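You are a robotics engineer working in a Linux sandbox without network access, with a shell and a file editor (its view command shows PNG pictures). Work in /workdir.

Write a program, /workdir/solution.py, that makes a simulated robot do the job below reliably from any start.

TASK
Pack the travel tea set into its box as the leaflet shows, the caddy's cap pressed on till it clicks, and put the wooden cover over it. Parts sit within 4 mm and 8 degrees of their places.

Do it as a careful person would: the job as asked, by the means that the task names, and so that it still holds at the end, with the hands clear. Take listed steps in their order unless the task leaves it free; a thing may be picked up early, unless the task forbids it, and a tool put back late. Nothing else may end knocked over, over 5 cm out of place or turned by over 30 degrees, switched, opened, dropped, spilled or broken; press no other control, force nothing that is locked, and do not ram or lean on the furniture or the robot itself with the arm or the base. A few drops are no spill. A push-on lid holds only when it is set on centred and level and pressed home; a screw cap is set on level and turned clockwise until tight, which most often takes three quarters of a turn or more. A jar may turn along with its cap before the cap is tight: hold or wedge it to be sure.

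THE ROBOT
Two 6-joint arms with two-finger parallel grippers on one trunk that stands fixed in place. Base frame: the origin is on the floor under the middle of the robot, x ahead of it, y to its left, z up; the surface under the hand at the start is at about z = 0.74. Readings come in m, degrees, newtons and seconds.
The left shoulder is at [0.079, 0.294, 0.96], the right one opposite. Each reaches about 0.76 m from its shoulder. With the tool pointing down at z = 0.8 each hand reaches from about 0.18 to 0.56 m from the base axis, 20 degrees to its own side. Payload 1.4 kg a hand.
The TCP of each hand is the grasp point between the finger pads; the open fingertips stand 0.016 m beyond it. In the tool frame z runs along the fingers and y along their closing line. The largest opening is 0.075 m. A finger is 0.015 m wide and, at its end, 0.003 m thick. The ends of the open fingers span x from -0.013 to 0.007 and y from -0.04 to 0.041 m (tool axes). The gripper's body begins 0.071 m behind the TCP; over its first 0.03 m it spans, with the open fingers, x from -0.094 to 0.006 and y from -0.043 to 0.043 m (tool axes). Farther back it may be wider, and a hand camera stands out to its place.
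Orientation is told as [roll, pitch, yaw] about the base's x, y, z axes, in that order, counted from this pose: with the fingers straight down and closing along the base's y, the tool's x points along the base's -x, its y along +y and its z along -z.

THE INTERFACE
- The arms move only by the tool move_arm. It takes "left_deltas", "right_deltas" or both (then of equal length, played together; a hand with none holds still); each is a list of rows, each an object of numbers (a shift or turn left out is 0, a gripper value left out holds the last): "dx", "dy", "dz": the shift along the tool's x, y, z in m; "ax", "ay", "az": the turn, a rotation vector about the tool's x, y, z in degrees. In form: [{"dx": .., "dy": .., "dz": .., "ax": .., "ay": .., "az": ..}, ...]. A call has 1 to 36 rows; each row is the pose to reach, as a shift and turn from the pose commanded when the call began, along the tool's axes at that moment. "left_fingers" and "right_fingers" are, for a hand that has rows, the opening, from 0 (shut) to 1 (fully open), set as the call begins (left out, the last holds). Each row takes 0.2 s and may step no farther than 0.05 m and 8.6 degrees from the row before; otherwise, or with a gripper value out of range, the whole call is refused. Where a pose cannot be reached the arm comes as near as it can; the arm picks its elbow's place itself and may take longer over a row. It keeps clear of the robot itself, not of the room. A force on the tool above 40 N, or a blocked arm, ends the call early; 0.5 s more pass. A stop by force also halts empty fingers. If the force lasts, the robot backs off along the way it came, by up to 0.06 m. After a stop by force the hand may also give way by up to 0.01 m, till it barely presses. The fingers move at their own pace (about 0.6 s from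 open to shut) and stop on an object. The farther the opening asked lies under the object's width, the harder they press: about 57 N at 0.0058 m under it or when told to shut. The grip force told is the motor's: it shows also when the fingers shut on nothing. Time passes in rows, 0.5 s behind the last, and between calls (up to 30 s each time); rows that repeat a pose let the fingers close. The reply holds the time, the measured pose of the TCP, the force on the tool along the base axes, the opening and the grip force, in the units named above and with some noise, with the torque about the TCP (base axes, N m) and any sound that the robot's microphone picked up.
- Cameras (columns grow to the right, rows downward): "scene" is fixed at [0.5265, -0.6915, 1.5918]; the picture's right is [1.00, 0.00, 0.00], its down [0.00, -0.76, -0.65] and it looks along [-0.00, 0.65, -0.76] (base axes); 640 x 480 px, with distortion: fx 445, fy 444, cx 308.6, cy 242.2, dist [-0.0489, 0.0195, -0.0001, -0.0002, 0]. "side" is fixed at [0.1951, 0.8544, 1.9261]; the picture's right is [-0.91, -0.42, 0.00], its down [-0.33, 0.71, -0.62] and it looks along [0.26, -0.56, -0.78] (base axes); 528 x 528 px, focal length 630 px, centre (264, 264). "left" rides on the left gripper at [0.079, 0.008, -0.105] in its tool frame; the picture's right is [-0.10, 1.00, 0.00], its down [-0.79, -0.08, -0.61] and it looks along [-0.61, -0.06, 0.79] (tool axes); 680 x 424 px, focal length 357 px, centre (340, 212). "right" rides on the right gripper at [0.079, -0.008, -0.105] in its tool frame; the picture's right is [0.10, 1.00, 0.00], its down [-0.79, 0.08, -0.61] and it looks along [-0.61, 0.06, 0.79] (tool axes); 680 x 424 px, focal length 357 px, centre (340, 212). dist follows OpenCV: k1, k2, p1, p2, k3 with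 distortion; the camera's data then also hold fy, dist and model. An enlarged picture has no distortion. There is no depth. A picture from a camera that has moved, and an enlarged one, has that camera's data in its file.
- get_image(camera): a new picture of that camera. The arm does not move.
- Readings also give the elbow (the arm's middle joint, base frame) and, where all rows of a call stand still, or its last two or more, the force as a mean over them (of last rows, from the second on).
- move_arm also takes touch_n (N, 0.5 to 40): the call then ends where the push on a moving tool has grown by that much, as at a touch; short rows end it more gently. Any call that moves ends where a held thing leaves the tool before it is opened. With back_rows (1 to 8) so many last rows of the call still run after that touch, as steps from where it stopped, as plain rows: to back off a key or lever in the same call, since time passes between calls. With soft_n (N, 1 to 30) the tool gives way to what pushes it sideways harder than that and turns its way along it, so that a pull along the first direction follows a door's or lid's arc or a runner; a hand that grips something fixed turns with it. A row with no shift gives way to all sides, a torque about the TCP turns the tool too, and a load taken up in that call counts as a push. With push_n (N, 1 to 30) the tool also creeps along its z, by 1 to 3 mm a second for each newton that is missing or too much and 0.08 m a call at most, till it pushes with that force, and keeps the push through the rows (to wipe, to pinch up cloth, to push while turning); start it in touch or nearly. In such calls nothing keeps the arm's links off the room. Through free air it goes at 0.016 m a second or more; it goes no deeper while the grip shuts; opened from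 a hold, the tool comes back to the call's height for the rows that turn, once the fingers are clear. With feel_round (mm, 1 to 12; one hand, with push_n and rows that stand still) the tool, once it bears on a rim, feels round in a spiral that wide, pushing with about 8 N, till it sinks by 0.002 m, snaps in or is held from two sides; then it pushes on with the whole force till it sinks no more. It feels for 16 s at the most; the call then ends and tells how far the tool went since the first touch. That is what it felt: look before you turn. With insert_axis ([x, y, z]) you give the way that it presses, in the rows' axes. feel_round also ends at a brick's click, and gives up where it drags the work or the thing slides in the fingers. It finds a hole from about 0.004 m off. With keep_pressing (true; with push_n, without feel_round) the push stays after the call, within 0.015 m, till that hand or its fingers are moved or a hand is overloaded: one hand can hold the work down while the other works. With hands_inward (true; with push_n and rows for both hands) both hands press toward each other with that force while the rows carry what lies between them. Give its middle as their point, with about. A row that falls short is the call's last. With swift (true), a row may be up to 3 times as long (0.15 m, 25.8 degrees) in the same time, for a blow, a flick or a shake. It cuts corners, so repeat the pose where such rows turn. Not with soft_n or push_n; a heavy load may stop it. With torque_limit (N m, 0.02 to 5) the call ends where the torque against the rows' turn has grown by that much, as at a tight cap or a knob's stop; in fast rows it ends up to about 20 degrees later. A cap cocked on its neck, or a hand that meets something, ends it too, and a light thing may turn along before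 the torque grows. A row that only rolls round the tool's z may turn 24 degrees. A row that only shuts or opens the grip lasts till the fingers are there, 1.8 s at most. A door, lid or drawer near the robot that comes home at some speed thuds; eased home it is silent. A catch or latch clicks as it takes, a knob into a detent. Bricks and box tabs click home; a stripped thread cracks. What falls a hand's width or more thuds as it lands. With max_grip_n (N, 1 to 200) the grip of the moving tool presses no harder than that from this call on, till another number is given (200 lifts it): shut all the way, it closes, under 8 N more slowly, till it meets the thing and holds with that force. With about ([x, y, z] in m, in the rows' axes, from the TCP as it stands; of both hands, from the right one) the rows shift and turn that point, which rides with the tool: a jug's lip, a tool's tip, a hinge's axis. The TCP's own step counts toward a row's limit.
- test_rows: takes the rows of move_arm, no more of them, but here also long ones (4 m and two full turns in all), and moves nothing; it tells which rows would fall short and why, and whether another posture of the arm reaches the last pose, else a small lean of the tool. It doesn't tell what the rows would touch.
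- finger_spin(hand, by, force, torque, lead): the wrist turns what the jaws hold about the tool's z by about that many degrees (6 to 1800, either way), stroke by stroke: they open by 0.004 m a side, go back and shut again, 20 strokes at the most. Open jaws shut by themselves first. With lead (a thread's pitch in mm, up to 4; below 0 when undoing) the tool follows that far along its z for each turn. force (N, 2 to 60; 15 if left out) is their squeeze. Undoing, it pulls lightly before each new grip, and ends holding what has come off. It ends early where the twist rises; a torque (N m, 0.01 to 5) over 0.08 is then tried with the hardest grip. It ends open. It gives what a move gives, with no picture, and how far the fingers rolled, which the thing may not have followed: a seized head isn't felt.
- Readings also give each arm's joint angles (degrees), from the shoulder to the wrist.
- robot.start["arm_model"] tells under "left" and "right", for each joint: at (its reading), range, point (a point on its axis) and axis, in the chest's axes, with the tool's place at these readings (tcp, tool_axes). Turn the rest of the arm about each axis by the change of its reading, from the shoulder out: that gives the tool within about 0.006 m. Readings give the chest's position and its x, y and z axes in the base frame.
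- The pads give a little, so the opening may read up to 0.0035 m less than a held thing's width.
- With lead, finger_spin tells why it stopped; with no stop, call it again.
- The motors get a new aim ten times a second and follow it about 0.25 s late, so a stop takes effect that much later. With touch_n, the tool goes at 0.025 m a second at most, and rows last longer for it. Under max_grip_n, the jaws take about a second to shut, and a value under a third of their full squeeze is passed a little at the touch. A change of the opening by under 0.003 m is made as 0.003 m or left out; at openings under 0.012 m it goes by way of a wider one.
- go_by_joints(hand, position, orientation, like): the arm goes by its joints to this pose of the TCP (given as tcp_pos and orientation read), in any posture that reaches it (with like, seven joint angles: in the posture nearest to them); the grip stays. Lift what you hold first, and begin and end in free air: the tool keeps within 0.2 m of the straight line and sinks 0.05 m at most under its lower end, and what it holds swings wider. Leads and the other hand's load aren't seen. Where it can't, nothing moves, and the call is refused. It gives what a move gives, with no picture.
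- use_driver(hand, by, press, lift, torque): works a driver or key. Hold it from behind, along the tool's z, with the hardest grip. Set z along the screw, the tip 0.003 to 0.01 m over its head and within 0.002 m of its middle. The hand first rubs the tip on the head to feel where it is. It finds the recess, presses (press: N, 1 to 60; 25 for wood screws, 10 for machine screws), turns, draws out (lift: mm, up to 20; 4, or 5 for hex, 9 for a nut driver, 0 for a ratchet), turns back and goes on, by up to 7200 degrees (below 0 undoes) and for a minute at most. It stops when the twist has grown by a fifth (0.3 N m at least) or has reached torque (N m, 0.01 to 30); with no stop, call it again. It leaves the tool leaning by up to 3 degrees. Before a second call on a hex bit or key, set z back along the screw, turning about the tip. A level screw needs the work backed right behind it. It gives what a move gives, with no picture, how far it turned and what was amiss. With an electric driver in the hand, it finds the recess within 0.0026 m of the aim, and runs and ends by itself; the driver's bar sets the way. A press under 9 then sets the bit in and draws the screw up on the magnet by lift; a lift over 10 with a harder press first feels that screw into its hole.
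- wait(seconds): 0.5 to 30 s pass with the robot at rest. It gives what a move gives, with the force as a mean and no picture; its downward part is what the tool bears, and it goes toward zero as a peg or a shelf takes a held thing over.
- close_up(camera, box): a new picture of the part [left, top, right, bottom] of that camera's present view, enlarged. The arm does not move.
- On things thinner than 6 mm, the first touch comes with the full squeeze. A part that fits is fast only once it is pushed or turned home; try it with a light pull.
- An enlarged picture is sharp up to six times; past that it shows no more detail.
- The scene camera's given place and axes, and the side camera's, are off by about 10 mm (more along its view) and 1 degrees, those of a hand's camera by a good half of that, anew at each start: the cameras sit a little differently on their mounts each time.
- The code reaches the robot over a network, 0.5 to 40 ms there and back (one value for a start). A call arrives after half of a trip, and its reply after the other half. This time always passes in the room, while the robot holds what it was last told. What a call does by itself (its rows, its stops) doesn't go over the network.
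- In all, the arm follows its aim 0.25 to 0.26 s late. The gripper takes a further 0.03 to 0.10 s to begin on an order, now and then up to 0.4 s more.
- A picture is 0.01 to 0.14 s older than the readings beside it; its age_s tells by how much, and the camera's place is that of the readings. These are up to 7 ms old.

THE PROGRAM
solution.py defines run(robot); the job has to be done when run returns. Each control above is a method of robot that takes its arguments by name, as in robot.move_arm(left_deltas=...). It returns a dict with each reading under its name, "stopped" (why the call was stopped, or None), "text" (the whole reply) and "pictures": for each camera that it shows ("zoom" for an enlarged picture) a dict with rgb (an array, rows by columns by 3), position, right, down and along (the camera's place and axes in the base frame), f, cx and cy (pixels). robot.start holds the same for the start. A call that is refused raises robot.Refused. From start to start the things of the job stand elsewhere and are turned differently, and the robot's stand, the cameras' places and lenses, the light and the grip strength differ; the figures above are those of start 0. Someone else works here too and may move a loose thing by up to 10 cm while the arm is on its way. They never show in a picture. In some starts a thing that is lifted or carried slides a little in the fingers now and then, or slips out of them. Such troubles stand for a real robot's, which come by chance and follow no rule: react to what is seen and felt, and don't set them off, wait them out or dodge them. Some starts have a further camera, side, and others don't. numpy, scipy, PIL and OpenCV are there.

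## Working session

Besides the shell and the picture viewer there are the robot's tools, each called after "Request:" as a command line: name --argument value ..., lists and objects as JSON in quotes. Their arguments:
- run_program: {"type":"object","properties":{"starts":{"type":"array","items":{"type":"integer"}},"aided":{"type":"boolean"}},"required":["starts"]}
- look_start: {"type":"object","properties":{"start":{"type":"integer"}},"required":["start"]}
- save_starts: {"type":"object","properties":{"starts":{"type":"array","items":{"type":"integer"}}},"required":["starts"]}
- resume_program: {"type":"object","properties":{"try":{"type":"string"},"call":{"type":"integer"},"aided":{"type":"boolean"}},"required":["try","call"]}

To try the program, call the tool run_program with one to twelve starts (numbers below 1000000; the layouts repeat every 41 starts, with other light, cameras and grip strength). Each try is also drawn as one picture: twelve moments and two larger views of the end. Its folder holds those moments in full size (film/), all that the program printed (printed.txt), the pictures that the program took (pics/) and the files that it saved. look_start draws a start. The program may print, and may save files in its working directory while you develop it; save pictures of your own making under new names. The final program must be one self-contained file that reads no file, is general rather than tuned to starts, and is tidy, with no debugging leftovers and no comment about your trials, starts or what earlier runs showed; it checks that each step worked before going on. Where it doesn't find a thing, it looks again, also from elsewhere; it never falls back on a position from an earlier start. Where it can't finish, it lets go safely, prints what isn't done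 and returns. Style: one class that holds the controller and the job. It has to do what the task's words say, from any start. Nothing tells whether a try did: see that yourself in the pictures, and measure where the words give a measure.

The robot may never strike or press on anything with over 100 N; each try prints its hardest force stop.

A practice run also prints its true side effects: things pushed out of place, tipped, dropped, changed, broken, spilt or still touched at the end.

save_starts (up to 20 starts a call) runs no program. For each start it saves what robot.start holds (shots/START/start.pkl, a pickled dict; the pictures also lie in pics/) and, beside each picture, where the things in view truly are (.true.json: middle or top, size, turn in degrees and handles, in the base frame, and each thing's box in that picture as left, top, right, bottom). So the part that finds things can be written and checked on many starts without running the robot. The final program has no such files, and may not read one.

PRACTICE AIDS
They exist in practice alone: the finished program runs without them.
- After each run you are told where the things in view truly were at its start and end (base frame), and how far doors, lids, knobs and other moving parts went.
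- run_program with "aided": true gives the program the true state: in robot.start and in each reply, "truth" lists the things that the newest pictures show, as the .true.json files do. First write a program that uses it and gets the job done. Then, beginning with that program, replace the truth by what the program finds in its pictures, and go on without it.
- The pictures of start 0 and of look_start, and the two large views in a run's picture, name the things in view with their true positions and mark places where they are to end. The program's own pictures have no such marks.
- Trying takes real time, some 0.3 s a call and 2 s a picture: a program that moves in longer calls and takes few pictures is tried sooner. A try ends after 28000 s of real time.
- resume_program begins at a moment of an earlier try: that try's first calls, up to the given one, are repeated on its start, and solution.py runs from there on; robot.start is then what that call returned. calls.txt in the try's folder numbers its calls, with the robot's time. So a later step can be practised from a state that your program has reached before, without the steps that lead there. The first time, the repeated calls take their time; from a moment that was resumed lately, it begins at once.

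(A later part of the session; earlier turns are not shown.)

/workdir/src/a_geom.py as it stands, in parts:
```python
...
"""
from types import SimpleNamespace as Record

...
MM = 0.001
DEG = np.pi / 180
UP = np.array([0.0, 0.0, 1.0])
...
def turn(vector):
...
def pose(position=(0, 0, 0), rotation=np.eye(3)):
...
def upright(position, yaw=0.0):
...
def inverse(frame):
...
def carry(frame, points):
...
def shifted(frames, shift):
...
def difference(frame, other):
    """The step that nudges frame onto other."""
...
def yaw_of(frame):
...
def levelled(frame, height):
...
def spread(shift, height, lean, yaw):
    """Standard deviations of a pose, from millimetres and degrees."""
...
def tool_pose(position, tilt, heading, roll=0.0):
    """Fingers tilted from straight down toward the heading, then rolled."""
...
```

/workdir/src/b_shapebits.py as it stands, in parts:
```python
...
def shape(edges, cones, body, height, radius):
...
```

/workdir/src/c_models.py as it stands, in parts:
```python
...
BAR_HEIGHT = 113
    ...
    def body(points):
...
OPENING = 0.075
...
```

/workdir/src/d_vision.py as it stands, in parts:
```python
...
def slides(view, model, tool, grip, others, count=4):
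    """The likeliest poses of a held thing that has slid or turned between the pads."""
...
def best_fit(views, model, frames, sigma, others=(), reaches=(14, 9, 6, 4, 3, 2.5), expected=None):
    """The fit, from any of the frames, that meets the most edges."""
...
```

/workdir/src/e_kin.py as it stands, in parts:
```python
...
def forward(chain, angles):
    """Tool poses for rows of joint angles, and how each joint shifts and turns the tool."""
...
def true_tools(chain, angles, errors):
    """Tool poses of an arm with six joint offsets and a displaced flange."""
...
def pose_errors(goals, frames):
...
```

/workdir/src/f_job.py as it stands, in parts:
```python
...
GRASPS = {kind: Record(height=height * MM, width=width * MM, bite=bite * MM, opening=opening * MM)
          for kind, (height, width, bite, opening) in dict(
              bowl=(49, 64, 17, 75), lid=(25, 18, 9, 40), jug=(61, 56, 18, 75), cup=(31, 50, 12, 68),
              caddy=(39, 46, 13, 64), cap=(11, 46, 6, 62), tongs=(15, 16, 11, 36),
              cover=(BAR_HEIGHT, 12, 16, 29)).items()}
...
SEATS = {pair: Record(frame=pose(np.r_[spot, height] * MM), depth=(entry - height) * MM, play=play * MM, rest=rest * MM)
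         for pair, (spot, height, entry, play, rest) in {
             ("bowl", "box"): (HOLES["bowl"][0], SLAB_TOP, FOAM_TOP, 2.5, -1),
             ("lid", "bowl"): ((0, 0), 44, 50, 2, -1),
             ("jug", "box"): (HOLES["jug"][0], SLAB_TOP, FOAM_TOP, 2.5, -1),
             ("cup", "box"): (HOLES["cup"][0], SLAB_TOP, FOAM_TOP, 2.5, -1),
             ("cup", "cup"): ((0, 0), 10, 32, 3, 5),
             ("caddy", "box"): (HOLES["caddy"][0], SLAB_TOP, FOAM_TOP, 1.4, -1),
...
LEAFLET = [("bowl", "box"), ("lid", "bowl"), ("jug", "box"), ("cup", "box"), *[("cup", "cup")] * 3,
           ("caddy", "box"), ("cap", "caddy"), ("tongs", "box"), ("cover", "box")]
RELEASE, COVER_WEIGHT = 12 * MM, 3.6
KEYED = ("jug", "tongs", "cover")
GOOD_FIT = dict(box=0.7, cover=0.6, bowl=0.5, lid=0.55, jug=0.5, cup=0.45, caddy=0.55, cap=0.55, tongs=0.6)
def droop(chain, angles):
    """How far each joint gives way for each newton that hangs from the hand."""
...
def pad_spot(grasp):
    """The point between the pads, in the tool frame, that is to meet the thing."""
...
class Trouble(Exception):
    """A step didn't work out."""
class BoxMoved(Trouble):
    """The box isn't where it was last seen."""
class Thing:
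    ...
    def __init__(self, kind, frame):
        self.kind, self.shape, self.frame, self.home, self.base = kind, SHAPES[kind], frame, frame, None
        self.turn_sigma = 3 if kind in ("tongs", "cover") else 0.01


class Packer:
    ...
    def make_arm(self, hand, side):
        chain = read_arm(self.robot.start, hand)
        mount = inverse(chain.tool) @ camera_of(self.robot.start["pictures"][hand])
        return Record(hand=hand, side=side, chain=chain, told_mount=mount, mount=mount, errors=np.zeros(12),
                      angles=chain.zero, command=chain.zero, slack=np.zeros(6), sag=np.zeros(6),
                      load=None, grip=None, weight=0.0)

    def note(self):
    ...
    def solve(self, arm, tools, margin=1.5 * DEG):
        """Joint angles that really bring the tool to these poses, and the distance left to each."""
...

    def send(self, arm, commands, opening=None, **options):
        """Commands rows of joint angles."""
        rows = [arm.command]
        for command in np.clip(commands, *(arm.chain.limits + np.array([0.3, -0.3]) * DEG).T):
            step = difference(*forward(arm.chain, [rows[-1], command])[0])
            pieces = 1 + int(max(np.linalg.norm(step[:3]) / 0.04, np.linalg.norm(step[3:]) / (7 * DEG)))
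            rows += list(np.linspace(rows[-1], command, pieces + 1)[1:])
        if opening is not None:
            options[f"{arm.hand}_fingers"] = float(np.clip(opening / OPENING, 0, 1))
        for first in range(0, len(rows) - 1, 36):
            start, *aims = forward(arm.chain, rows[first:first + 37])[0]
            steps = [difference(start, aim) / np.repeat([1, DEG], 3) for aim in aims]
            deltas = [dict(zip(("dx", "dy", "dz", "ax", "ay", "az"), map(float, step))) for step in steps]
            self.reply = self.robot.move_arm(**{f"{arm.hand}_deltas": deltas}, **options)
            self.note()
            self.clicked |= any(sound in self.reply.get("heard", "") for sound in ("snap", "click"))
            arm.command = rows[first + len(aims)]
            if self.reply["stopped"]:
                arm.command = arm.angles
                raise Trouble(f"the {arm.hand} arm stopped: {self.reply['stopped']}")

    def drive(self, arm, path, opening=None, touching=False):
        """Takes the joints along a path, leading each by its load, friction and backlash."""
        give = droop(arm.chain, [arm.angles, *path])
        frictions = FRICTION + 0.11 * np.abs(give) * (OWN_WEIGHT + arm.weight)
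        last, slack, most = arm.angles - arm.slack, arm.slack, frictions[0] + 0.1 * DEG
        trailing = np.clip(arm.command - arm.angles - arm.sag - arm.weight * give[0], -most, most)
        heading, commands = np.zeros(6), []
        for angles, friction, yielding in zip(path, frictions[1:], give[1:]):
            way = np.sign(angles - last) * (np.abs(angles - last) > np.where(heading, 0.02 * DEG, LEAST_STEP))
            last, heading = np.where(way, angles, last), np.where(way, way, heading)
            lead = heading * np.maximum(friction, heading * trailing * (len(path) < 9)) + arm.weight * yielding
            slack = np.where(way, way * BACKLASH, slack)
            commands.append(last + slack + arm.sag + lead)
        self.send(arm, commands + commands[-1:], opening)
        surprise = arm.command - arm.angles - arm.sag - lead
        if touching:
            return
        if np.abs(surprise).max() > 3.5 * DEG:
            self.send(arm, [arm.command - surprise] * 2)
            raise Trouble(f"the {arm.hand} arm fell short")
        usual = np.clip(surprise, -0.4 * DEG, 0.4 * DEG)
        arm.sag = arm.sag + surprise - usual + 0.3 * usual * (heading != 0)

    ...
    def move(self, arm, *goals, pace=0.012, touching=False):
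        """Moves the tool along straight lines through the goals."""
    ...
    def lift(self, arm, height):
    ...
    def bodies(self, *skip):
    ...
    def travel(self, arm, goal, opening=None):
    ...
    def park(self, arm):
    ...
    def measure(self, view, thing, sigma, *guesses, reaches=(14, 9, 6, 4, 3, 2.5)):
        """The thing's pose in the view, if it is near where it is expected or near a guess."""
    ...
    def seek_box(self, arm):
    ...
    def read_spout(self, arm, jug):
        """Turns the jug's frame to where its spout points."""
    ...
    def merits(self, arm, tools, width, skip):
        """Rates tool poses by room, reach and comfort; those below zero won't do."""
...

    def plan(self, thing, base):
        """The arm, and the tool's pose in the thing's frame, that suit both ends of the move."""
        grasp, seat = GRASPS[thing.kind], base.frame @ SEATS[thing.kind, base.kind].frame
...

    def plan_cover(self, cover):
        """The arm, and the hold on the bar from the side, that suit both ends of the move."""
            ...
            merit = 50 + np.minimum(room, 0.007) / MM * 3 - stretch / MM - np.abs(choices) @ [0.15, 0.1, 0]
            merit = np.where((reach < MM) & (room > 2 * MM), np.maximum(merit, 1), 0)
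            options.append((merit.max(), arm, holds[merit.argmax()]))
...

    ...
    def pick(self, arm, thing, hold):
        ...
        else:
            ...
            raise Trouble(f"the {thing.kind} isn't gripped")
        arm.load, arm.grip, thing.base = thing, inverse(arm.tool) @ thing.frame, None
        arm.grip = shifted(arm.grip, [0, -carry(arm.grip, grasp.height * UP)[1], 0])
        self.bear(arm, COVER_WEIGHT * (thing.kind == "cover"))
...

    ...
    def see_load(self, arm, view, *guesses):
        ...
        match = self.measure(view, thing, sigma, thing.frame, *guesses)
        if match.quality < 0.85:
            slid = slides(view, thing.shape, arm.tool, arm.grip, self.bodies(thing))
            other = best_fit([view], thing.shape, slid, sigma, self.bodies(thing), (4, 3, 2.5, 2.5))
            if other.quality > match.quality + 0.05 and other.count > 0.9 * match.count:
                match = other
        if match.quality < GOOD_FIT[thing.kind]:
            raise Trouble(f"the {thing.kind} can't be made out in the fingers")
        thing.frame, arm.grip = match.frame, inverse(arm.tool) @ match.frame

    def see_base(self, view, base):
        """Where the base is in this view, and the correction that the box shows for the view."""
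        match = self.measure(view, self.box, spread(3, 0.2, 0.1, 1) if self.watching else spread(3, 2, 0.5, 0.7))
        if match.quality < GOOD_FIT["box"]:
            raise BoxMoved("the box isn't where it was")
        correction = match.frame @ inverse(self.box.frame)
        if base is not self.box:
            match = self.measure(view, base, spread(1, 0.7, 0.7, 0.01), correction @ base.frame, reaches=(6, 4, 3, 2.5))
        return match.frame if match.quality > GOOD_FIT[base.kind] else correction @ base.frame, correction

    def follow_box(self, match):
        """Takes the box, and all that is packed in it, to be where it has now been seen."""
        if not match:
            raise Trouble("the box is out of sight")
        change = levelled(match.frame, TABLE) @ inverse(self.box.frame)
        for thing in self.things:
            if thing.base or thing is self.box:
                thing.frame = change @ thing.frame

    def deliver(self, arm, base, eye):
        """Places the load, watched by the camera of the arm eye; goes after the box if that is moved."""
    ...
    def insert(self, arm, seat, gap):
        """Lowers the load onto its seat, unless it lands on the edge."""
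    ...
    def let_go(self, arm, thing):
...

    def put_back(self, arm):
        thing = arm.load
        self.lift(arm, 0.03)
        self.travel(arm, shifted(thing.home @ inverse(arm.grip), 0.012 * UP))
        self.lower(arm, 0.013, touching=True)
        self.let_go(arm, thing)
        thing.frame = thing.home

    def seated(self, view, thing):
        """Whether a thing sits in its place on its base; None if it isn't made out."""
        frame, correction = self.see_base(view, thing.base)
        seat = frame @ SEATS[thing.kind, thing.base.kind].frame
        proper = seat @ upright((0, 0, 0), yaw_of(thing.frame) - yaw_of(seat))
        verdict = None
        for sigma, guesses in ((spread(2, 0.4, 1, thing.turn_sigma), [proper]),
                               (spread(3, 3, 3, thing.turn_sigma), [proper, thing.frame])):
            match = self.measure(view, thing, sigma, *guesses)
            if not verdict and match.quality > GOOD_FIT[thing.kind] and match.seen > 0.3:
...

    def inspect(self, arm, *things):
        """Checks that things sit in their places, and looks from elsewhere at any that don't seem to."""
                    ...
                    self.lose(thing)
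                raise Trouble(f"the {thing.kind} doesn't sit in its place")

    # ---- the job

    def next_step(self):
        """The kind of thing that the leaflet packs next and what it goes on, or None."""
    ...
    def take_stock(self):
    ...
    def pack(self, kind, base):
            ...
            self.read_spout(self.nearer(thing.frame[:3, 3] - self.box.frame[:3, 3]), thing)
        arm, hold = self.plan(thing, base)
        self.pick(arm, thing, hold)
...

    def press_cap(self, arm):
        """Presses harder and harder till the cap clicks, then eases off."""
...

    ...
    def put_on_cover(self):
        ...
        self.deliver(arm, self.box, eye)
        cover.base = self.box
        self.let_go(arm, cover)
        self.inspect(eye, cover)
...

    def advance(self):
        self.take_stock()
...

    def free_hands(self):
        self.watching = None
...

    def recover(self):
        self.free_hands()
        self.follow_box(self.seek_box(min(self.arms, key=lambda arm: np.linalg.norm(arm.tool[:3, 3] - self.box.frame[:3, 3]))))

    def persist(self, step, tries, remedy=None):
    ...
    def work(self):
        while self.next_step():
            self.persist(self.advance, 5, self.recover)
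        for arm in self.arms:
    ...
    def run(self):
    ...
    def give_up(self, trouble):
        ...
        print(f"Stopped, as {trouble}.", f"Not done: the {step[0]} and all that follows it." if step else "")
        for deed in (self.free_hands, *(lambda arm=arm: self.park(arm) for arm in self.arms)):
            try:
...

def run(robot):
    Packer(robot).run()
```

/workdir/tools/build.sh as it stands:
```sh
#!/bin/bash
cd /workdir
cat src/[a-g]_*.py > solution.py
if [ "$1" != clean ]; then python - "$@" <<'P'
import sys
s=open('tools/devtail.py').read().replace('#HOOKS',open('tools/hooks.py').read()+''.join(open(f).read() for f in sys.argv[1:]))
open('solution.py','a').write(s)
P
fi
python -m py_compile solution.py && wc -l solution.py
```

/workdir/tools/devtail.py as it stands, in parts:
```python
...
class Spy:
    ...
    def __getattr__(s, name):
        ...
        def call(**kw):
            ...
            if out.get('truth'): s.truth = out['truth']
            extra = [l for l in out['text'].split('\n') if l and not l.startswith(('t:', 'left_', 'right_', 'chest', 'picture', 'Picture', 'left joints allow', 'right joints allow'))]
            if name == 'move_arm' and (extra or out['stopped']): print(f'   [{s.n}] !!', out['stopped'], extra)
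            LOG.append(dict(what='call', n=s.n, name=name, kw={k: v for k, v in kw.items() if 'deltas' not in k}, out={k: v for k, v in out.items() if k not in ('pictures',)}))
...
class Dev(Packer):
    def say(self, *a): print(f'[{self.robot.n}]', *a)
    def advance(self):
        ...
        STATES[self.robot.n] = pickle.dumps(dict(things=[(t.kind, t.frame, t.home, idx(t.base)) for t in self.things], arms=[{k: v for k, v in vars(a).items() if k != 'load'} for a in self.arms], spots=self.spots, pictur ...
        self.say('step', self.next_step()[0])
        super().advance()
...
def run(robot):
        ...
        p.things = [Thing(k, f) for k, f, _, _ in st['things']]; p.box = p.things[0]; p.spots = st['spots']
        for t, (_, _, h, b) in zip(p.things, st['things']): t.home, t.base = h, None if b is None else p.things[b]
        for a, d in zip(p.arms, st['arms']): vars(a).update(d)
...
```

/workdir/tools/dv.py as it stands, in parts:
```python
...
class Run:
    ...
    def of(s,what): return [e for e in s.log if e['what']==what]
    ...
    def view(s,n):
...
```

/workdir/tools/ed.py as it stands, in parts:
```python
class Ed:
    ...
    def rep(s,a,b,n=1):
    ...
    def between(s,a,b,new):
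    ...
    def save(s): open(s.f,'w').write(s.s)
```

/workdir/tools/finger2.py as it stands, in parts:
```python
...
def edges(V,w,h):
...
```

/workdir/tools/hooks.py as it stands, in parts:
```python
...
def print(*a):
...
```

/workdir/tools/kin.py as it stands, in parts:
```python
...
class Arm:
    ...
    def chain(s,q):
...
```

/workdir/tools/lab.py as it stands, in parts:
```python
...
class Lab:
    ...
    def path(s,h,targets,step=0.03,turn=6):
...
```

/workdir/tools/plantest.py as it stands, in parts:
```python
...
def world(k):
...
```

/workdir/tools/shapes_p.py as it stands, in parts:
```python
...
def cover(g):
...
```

View /workdir/view/m.png

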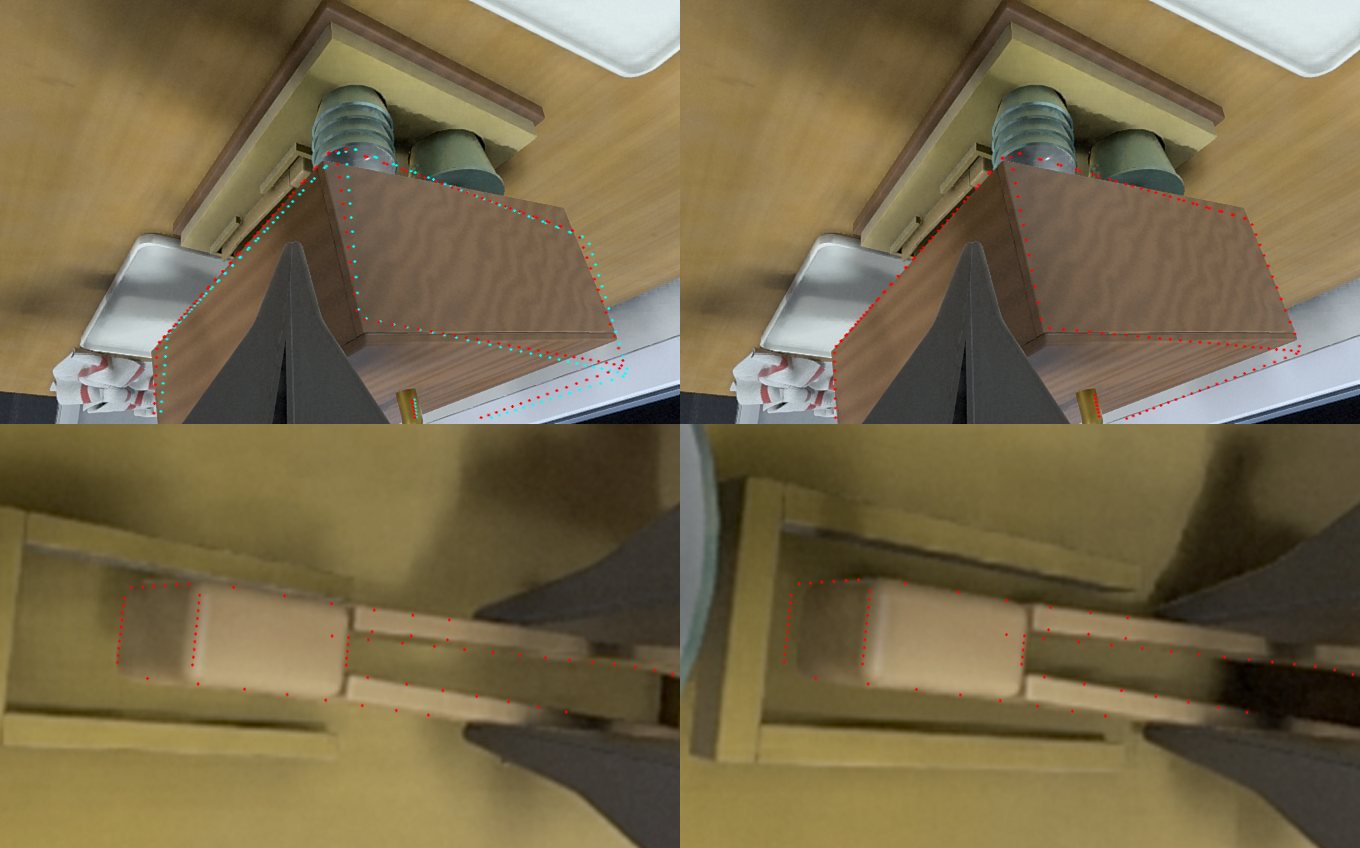

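```bash
cd /workdir; cp src/f_job.py /tmp/f_job_025.py; cat > /tmp/e1.py <<'E'
import sys; sys.path.insert(0,'tools')
from ed import Ed
e=Ed('src/f_job.py')
e.rep('''        self.turn_sigma = 3 if kind in ("tongs", "cover") else 0.01
''','''        self.turn_sigma = 3 if kind in ("tongs", "cover") else 0.01
        self.checked = False
''')
e.rep('''load=None, grip=None, weight=0.0)''','''load=None, grip=None, origin=None, weight=0.0, adrift=False)''')
e.between('''    def send(self, arm''','''    def drive(self, arm''','''    def send(self, arm, commands, opening=None, **options):
        """Commands rows of joint angles."""
        rows = [arm.command]
        for command in np.clip(commands, *(arm.chain.limits + np.array([0.3, -0.3]) * DEG).T):
            step = difference(*forward(arm.chain, [rows[-1], command])[0])
            pieces = 1 + int(max(np.linalg.norm(step[:3]) / 0.04, np.linalg.norm(step[3:]) / (7 * DEG)))
            rows += list(np.linspace(rows[-1], command, pieces + 1)[1:])
        if opening is not None:
            options[f"{arm.hand}_fingers"] = float(np.clip(opening / OPENING, 0, 1))
        for first in range(0, len(rows) - 1, 36):
            start, *aims = forward(arm.chain, rows[first:first + 37])[0]
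            steps = [difference(start, aim) / np.repeat([1, DEG], 3) for aim in aims]
            deltas = [dict(zip(("dx", "dy", "dz", "ax", "ay", "az"), map(float, step))) for step in steps]
            self.reply = self.robot.move_arm(**{f"{arm.hand}_deltas": deltas}, **options)
            self.note()
            self.clicked |= any(sound in self.reply.get("heard", "") for sound in ("snap", "click"))
            arm.command = rows[first + len(aims)]
            arm.adrift |= "out of reach" in self.reply["text"]
            if self.reply["stopped"]:
                arm.command, arm.adrift = arm.angles, False
                # An arm that merely sags under its load can be reported as blocked.
                if arm.weight and "blocked" in self.reply["stopped"] and np.abs(rows[-1] - arm.angles).max() < 10 * DEG:
                    return
                raise Trouble(f"the {arm.hand} arm stopped: {self.reply['stopped']}")

    def rest(self, arm):
        """Commands the arm to be where it is, whatever it was told before."""
        arm.command = arm.angles + arm.weight * droop(arm.chain, arm.angles)[0]
        arm.sag, arm.adrift = np.zeros(6), False
        told = forward(arm.chain, arm.command)[0][0]
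        orientation = Rotation.from_matrix(told[:3, :3] * [-1, 1, -1]).as_euler("xyz", degrees=True)
        with suppress(self.robot.Refused):
            self.reply = self.robot.go_by_joints(hand=arm.hand, position=told[:3, 3].tolist(),
                                                 orientation=orientation.tolist(),
                                                 like=np.insert(arm.command / DEG, 2, 0).tolist())
            self.note()

''')
e.between('''        if touching:
            return
''','''        usual = np.clip(surprise''','''        if touching or self.reply["stopped"]:
            return
        if arm.adrift or np.abs(surprise).max() > 3.5 * DEG:
            self.rest(arm)
            if np.linalg.norm(true_tools(arm.chain, path[-1], arm.errors)[0, :3, 3] - arm.tool[:3, 3]) > 0.015:
                raise Trouble(f"the {arm.hand} arm fell short")
            return
''')
e.between('''    def plan(self, thing, base):''','''    def plan_cover(''','''    def plan(self, thing, start, end, base=None):
        """The arm, and the tool's pose in the thing's frame, that best suit both ends of a move."""
        grasp = GRASPS[thing.kind]
        headings = dict(jug=[*range(-135, -40, 10), *range(45, 140, 10)], tongs=[-90, 90])
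        tilts = np.arange(14, 63, 4)[:, None]
        # The tongs are taken a little off their middle, so that the camera sees both their ends.
        spot = (-0.01 * (thing.kind == "tongs"), 0, grasp.height)
        holds = [upright((0, 0, 0), heading * DEG) @ tool_pose(spot, tilt * DEG, 0) @ pose(-pad_spot(grasp))
                 for tilt in tilts.ravel() for heading in headings.get(thing.kind, range(-180, 180, 12))]
        best = Record(merit=0)
        for arm in self.arms:
            if max(np.linalg.norm(frame[:2, 3] - arm.chain.points[0, :2]) for frame in (start, end)) < 0.72:
                taking = self.merits(arm, start @ holds, grasp.opening, [thing]).reshape(len(tilts), -1)
                setting = self.merits(arm, end @ holds, grasp.width + RELEASE, [thing, base]).reshape(len(tilts), -1)
                if thing.kind not in KEYED:
                    setting = setting.max(1, keepdims=True)
                merit = taking + setting - 0.15 * tilts - 4 * np.maximum(tilts - 44, 0)
                merit = np.where(np.minimum(taking, setting) > 0, np.maximum(merit, 1), 0)
                if merit.max() > best.merit:
                    best = Record(merit=merit.max(), arm=arm, hold=holds[merit.argmax()])
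        return best

    def plan_relay(self, thing, seat, base):
        """The best move to a spot in front of the box, judged also by the move from there to the seat."""
        best = Record(merit=0)
        for y in (-0.07, 0, 0.07):
            place = np.maximum(carry(self.box.frame, (-0.165, y, 0)), (0.29, -1, 0))
            for yaw in (0, -20, 20) if thing.kind == "tongs" else (0,):
                spot = upright(place, yaw_of(seat) + yaw * DEG)
                outline = carry(spot, thing.shape.edges[:, :3])
                if min(shape.body(carry(inverse(frame), outline)).min() for shape, frame in self.bodies(thing)) > 0.02:
                    first = self.plan(thing, thing.frame, spot)
                    first.merit, first.spot = min(first.merit, self.plan(thing, spot, seat, base).merit), spot
                    best = max(best, first, key=lambda option: option.merit)
        return best

    def strain(self, arm, tools):
        """How far the tool would hang from its command with the cover, as a share of what the robot allows."""
        angles = self.solve(arm, tools)[0]
        lags = pose_errors(forward(arm.chain, angles + COVER_WEIGHT * droop(arm.chain, angles))[0], tools)
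        return np.maximum(np.linalg.norm(lags[:, :3], axis=1) / 0.085, np.linalg.norm(lags[:, 3:], axis=1) / (13 * DEG))

''')
e.rep('''            merit = np.where((reach < MM)''','''            merit -= 100 * np.maximum(np.maximum(self.strain(arm, taking), self.strain(arm, setting)) - 0.88, 0)
            merit = np.where((reach < MM)''')
e.rep('''        arm.load, arm.grip, thing.base = thing, inverse(arm.tool) @ thing.frame, None
''','''        arm.load, arm.origin, arm.grip = thing, arm.tool, inverse(arm.tool) @ thing.frame
''')
e.between('''        if match.quality < 0.85:
            slid''','''        thing.frame, arm.grip = match.frame, inverse''','''        if match.quality < 0.85:
            slid = slides(view, thing.shape, arm.tool, arm.grip, self.bodies(thing))
            other = best_fit([view], thing.shape, slid, sigma, self.bodies(thing), (4, 3, 2.5, 2.5))
            if thing.kind == "cover":
                rolled = [thing.frame @ pose(BAR_HEIGHT * MM * UP, turn([0, angle * DEG, 0])) @ pose(-BAR_HEIGHT * MM * UP)
                          for angle in (-15, -10, -5, 5, 10, 15)]
                other = max(other, self.measure(view, thing, sigma, *rolled), key=support)
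            if other.quality > match.quality + 0.05 and other.count > 0.9 * match.count:
                match = other
        if match.quality < GOOD_FIT[thing.kind] * (0.8 if thing.kind == "tongs" else 1):
            raise Trouble(f"the {thing.kind} can't be made out in the fingers")
''')
e.between('''    def see_base(self''','''    def follow_box(''','''    def see_base(self, view, base):
        """Where the base is in this view, and the correction that the box shows for the view."""
        match = self.measure(view, self.box, spread(3, 0.2, 0.1, 1) if self.watching else spread(3, 2, 0.5, 0.7))
        if match.quality < GOOD_FIT["box"]:
            raise BoxMoved("the box isn't where it was")
        correction = match.frame @ inverse(self.box.frame)
        if base is self.box:
            return match.frame, correction
        hole = carry(match.frame, SEATS["cup", "box"].frame[:3, 3])
        match = self.measure(view, base, spread(1, 0.7, 0.7, 0.01), correction @ base.frame, reaches=(6, 4, 3, 2.5))
        frame = match.frame if match.quality > GOOD_FIT[base.kind] else correction @ base.frame
        if base.kind == "cup":
            # Nested cups have some play, which is used to keep the stack over its hole.
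            frame = shifted(frame, 0.7 * (hole - frame[:3, 3]) * [1, 1, 0])
        return frame, correction

''')
e.rep('''("cup", "cup"): ((0, 0), 10, 32, 3, 5),''','''("cup", "cup"): ((0, 0), 10, 32, 2.5, 5),''')
e.between('''    def put_back(self''','''    def seated(''','''    def put_back(self, arm):
        """Sets the load down at its home, or else as and where it was taken."""
        thing = arm.load
        goal = thing.home @ inverse(arm.grip)
        if self.solve(arm, [goal, shifted(goal, 0.03 * UP)])[1].max() > MM:
            goal = arm.origin
        if np.linalg.norm(goal[:2, 3] - arm.tool[:2, 3]) > 0.02:
            with suppress(Trouble):
                self.lift(arm, 0.03)
            self.travel(arm, shifted(goal, 0.012 * UP))
        self.move(arm, shifted(goal, -MM * UP), pace=0.005, touching=True)
        thing.frame = levelled(thing.frame, thing.home[2, 3])
        self.let_go(arm, thing)

''')
e.rep('''        frame, correction = self.see_base(view, thing.base)
        seat =''','''        try:
            frame, correction = self.see_base(view, thing.base)
        except BoxMoved:
            if self.measure(view, self.box, spread(3, 2, 0.5, 0.7)).seen < 0.25:
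                return None
            raise
        seat =''')
e.rep('''                raise Trouble(f"the {thing.kind} doesn't sit in its place")
''','''                raise Trouble(f"the {thing.kind} doesn't sit in its place")
            thing.checked = True
''')
e.between('''        arm, hold = self.plan(thing, base)''','''    def press_cap(''','''        seat = base.frame @ SEATS[kind, base.kind].frame
        plan = self.plan(thing, thing.frame, seat, base)
        if plan.merit < 100:
            relay = self.plan_relay(thing, seat, base)
            if relay.merit > plan.merit + 5:
                self.pick(relay.arm, thing, relay.hold)
                thing.home = relay.spot
                self.put_back(relay.arm)
                plan = self.plan(thing, thing.frame, seat, base)
        if not plan.merit:
            raise Trouble(f"no hand can take the {kind} to its place")
        arm = plan.arm
        self.pick(arm, thing, plan.hold)
        self.clicked = False
        self.deliver(arm, base, arm)
        if kind == "cap":
            self.press_cap(arm)
        thing.base, thing.checked = base, False
        self.let_go(arm, thing)
        self.check(arm, thing)

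    def check(self, arm, thing):
        if thing.kind == "jug":
            self.read_spout(arm, thing)
        self.inspect(arm, thing)

''')
e.rep('''        cover.base = self.box
''','''        cover.base, cover.checked = self.box, False
''')
e.between('''    def advance(self):''','''    def free_hands(''','''    def unchecked(self):
        return [thing for thing in self.things if thing.base and not thing.checked]

    def advance(self):
        if self.unchecked():
            return self.check(self.closest_to_box(), self.unchecked()[0])
        self.take_stock()
        kind, base = self.next_step()
        return self.put_on_cover() if kind == "cover" else self.pack(kind, base)

    def closest_to_box(self):
        return min(self.arms, key=lambda arm: np.linalg.norm(arm.tool[:3, 3] - self.box.frame[:3, 3]))

''')
e.rep('''self.seek_box(min(self.arms, key=lambda arm: np.linalg.norm(arm.tool[:3, 3] - self.box.frame[:3, 3]))))''','''self.seek_box(self.closest_to_box()))''')
e.rep('''        while self.next_step():
''','''        while self.next_step() or self.unchecked():
''')
e.between('''        for deed in (self.free_hands''','''def run(robot)''','''        with suppress(Trouble, self.robot.Refused):
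            self.persist(self.free_hands, 3)
        for arm in self.arms:
            if not arm.load:
                with suppress(Trouble, self.robot.Refused):
                    self.park(arm)


''')
e.save()
e=Ed('src/a_geom.py'); e.rep('from types import','from contextlib import suppress\nfrom types import').save()
E
python /tmp/e1.py; cat tools/ed.py; cd tools; cat > plantest2.py <<'E'
from plantest import *
for k in map(int,sys.argv[1:]):
    p=world(k); packed=dict(box=p.box); out=[]; t0=time.time()
    for kind,b in LEAFLET[:-1]:
        base=packed[b]; th=min([t for t in p.things if t.kind==kind and not t.base],key=lambda t:np.linalg.norm(t.frame[:2,3]-base.frame[:2,3]))
        seat=base.frame@SEATS[kind,b].frame
        pl=p.plan(th,th.frame,seat,base); desc=lambda pl,f:f"{pl.arm.hand[0]}{np.degrees(np.arccos(-(f@pl.hold)[2,2])):.0f}/{pl.merit:.0f}" if pl.merit else 'none'
        if pl.merit<112: out.append(f"{kind}:{desc(pl,th.frame)}")
        if pl.merit<100:
            t0=time.time(); r=p.plan_relay(th,seat,base); out.append(f"RELAY {desc(r,th.frame)} {(r.spot[:2,3]/MM).round()} {yaw_of(r.spot)/DEG:.0f} then {desc(p.plan(th,r.spot,seat,base),r.spot)} {time.time()-t0:.0f}s")
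        th.frame=seat; th.base=base; packed[kind]=th
    print(k,' '.join(out),flush=True)
E
(python plantest2.py $(seq 0 19) > /tmp/a.txt &  python plantest2.py $(seq 20 39) > /tmp/b.txt; wait); cat /tmp/a.txt /tmp/b.txt
```

```text
class Ed:
    def __init__(s,f): s.f='/workdir/'+f; s.s=open(s.f).read()
    def rep(s,a,b,n=1):
        assert a in s.s,a
        s.s=s.s.replace(a,b) if n==0 else s.s.replace(a,b,n); return s
    def between(s,a,b,new):
        i=s.s.index(a); j=s.s.index(b,i); s.s=s.s[:i]+new+s.s[j:]; return s
    def save(s): open(s.f,'w').write(s.s)
0 
1 tongs:none RELAY r14/120 [ 308. -182.] 22 then r14/121 4s
2 
3 
4 
5 
6 
7 
8 
9 
10 
11 jug:l46/86 RELAY l14/124 [345. -90.] 0 then r14/125 6s
12 
13 
14 
15 jug:l46/112
16 
17 tongs:none RELAY r14/120 [ 295. -180.] 20 then r14/121 4s
18 jug:l46/108
19 
20 
21 
22 
23 
24 tongs:none RELAY r14/120 [ 295. -180.] 20 then r14/121 4s
25 
26 
27 
28 
29 
30 
31 
32 
33 
34 
35 
36 
37 jug:l42/101
38 
39 
```

```bash
cd /workdir; sed -i 's/if plan.merit < 100:/if plan.merit < 110:/' src/f_job.py
python - <<'E'
import sys; sys.path.insert(0,'tools')
from ed import Ed
Ed('tools/devtail.py').rep("t.home, t.base = h, None if b is None else p.things[b]","t.home, t.base, t.checked = h, None if b is None else p.things[b], True").rep("self.say('step', self.next_step()[0])","self.say('step', (self.next_step() or 'check')[0])").rep("'left joints allow', 'right joints allow')","'left joints allow', 'right joints allow', 'stops so far')").rep("if name == 'move_arm' and (extra or out['stopped']): print(f'   [{s.n}] !!', out['stopped'], extra)","if name in ('move_arm', 'go_by_joints') and ((extra and 'snap' not in extra[0]) or out['stopped'] or name != 'move_arm'): print(f'   [{s.n}] !!', name, [l[:150] for l in extra])").save()
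E
grep "step cover" runs/025_start5/notes.txt; echo "RESUME = ('025_start5', $(grep 'step cover' runs/025_start5/notes.txt | head -1 | tr -d '[]' | cut -d' ' -f1))" > tools/h_r.py; cat tools/h_r.py; tools/build.sh tools/h_r.py
```

```text
[251] step cover
RESUME = ('025_start5', 251)
1723 solution.py
```

Request:
resume_program --try "025_start5" --call 251 --aided true

```text
start 5: the program ran to its end; ended at 589 s after 34 calls; force stops 0; side effects: none; picture: runs/027_start5/film.png
truly, at the start (base frame, m): tea set box middle [0.46, -0.06, 0.756], turned -90.0 degrees; green brewing bowl middle [0.509, -0.442, 0.769], turned 0.0 degrees; green bowl lid middle [0.506, 0.245, 0.758], turned 0.0 degrees; brown sharing jug middle [0.502, 0.337, 0.775], turned -90.0 degrees; green china cup middle [0.502, 0.153, 0.76], turned 0.0 degrees; green china cup middle [0.412, 0.335, 0.76], turned 0.0 degrees; green china cup middle [0.41, 0.245, 0.76], turned 0.0 degrees; green china cup middle [0.412, 0.155, 0.76], turned 0.0 degrees; red tea caddy middle [0.503, -0.26, 0.774], turned 0.0 degrees; bamboo cup tongs middle [0.418, -0.352, 0.752], turned -86.0 degrees; wooden box cover middle [0.703, -0.083, 0.801], turned -83.0 degrees; gold caddy cap middle [0.505, -0.347, 0.752], turned 0.0 degrees; cream tea tray middle [0.47, 0.245, 0.747], turned -90.0 degrees; cream tea tray middle [0.473, -0.352, 0.747], turned -90.0 degrees
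truly, at the end (base frame, m): tea set box middle [0.46, -0.06, 0.756], turned -90.0 degrees; green brewing bowl middle [0.5, 0.017, 0.777], turned 56.0 degrees; green bowl lid middle [0.501, 0.017, 0.81], turned -28.0 degrees; brown sharing jug middle [0.5, -0.06, 0.783], turned -89.0 degrees; green china cup middle [0.416, 0.024, 0.768], turned -19.0 degrees; green china cup middle [0.416, 0.024, 0.798], turned -47.0 degrees; green china cup middle [0.416, 0.024, 0.788], turned -25.0 degrees; green china cup middle [0.416, 0.023, 0.778], turned -16.0 degrees; red tea caddy middle [0.5, -0.144, 0.782], turned 13.0 degrees; bamboo cup tongs middle [0.413, -0.098, 0.774], turned -90.0 degrees; wooden box cover middle [0.459, -0.061, 0.813], turned -90.0 degrees; gold caddy cap middle [0.5, -0.144, 0.811], turned 26.0 degrees; cream tea tray middle [0.473, -0.352, 0.747], turned -90.0 degrees; striped towel middle [0.484, -0.631, 0.755], its own corners [[0.614, -0.596, 0.741], [0.363, -0.529, 0.741], [0.366, -0.736, 0.741], [0.618, -0.723, 0.744]], 34% lying open; green t-shirt middle [0.523, 0.568, 0.746], its own corners (two of the hem, then the upper outer ends) [[0.681, 0.617, 0.749], [0.68, 0.524, 0.75], [0.578, 0.47, 0.75], [0.578, 0.667, 0.737]], the middle of its top edge [0.706, 0.571, 0.742], 27% lying open; cream tea tray middle [0.47, 0.245, 0.747], turned -90.0 degrees
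   [279] !! move_arm ["right hand out of reach, approached as far as the arm can: row 1 (row 1: the arm can't take that pose from this posture; short by 0.0 m and 3.0 degree"]
   [281] !! go_by_joints []
VERDICT OK 
real 201 cpu 30 sim 589.3 calls 284
```

```bash
cd /workdir; tail -8 runs/027_start5/notes.txt | cut -c1-170; sed -n '277,286p' runs/027_start5/calls.txt; cd tools; cat > t15.py <<'E'
from dv import *
np.set_printoptions(precision=1,suppress=True,linewidth=220)
R=Run('027_start5')
for e in R.of('call'):
    if 277<=e['n']<=284 and 'right_joint angles' in e['out']:
        o=e['out']; print(e['n'],e['name'],np.array(o['right_joint angles']),np.array(o['right_tcp_pos'])*1000,o['right_orientation'])
E
python t15.py
```

```text
[273]   miss [ 1.2  0.7 95.5 -0.2 -0.4 -0.4] grip [ 0.  -0.6  0.2 -0.6 -0.2 -0. ] sag [ 0.  -0.1  0.3  0.5 -0.  -0.1]
[275]   miss [-0.7  4.1 34.8 -2.4 -5.   0. ] grip [ 0.5 -0.8 -1.6  0.  -0.   0.3] sag [ 0.   0.1  0.2  1.4 -0.  -0.1]
[277]   miss [-2.1  2.8  1.8  0.2  0.5 -0.2] grip [-2.9 -0.2  3.2 -0.2  1.3 -0.7] sag [ 0.   0.1  0.2  1.4 -0.  -0.1]
[277] placed calls 6
   [279] !! move_arm ["right hand out of reach, approached as far as the arm can: row 1 (row 1: the arm can't take that pose from this posture; short by 0.0 m and 3.0 deg
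   [281] !! go_by_joints []
[282] seated cover True [-1.  -0.9  0.1 -0.1 -0.  -0.1]
VERDICT OK 
277 565.8 s close_up
278 572.4 s move_arm
279 574.1 s move_arm
280 576.3 s move_arm
281 577.0 s go_by_joints
282 577.1 s close_up
283 584.3 s move_arm
284 589.3 s move_arm
285 589.3 s get_image
278 move_arm [ 25.7  22.4   0.  138.8 -38.9  86.5 108.2] [456.2 -51.7 876.5] [56.2, 17.1, -71.3]
279 move_arm [ 25.6  22.3   0.  138.7 -38.9  86.5 108. ] [456.7 -51.9 877.5] [56.3, 17.1, -71.3]
280 move_arm [ 24.8  15.4   0.  147.7 -42.5  85.2 107.2] [425.7 -69.8 888.2] [57.9, 17.1, -70.1]
281 go_by_joints [ 24.9  15.5   0.  147.7 -42.6  85.3 107.2] [425.5 -69.4 887.9] [57.9, 17.1, -70.1]
283 move_arm [ 24.9  15.5   0.  147.7 -42.6  85.3 107.2] [425.5 -69.5 888. ] [57.9, 17.1, -70.1]
284 move_arm [-32.1   1.3   0.  106.1  60.2  88.9  -6.6] [ 301.9 -453.8  963.5] [-0.4, -12.4, -25.4]
```

```bash
cd /workdir; echo "RESUME = ('025_start9', 281)" > tools/h_r.py; tools/build.sh tools/h_r.py
```

```text
1723 solution.py
```

Request:
resume_program --try "025_start9" --call 281 --aided true

```text
start 9: the program ran to its end; ended at 668 s after 32 calls; force stops 0; side effects: none; picture: runs/028_start9/film.png
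truly, at the start (base frame, m): tea set box middle [0.46, -0.01, 0.756], turned -90.0 degrees; green brewing bowl middle [0.516, -0.396, 0.769], turned 2.0 degrees; green bowl lid middle [0.505, 0.32, 0.758], turned 6.0 degrees; brown sharing jug middle [0.491, 0.411, 0.775], turned -84.0 degrees; green china cup middle [0.511, 0.228, 0.76], turned 6.0 degrees; green china cup middle [0.401, 0.399, 0.76], turned 6.0 degrees; green china cup middle [0.409, 0.309, 0.76], turned 6.0 degrees; green china cup middle [0.421, 0.22, 0.76], turned 6.0 degrees; red tea caddy middle [0.504, -0.214, 0.774], turned 2.0 degrees; bamboo cup tongs middle [0.422, -0.309, 0.752], turned -84.0 degrees; wooden box cover middle [0.667, -0.003, 0.801], turned -86.0 degrees; gold caddy cap middle [0.509, -0.301, 0.752], turned 2.0 degrees; cream tea tray middle [0.469, 0.316, 0.747], turned -84.0 degrees; cream tea tray middle [0.477, -0.307, 0.747], turned -88.0 degrees; striped towel middle [0.484, -0.581, 0.755], its own corners [[0.614, -0.546, 0.741], [0.363, -0.479, 0.741], [0.366, -0.686, 0.741], [0.618, -0.673, 0.744]], 34% lying open
truly, at the end (base frame, m): tea set box middle [0.46, -0.01, 0.756], turned -90.0 degrees; green brewing bowl middle [0.499, 0.068, 0.777], turned 60.0 degrees; green bowl lid middle [0.5, 0.067, 0.81], turned -25.0 degrees; brown sharing jug middle [0.499, -0.011, 0.783], turned -89.0 degrees; green china cup middle [0.417, 0.073, 0.778], turned -16.0 degrees; green china cup middle [0.418, 0.073, 0.798], turned -45.0 degrees; green china cup middle [0.418, 0.072, 0.788], turned -27.0 degrees; green china cup middle [0.417, 0.073, 0.768], turned -8.0 degrees; red tea caddy middle [0.499, -0.094, 0.782], turned 16.0 degrees; bamboo cup tongs middle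 [0.414, -0.045, 0.774], turned -89.0 degrees; wooden box cover middle [0.46, -0.009, 0.813], turned -90.0 degrees; gold caddy cap middle [0.499, -0.094, 0.811], turned 32.0 degrees; cream tea tray middle [0.469, 0.316, 0.747], turned -84.0 degrees; striped towel middle [0.484, -0.581, 0.755], its own corners [[0.614, -0.546, 0.741], [0.363, -0.479, 0.741], [0.366, -0.686, 0.741], [0.618, -0.673, 0.744]], 34% lying open; cream tea tray middle [0.477, -0.307, 0.747], turned -88.0 degrees; green t-shirt middle [0.523, 0.618, 0.746], its own corners (two of the hem, then the upper outer ends) [[0.681, 0.667, 0.749], [0.68, 0.574, 0.749], [0.578, 0.52, 0.75], [0.578, 0.717, 0.737]], the middle of its top edge [0.706, 0.621, 0.742], 27% lying open
VERDICT OK 
real 203 cpu 31 sim 668.3 calls 312
```

```bash
cd /workdir; tools/build.sh
```

```text
1722 solution.py
```

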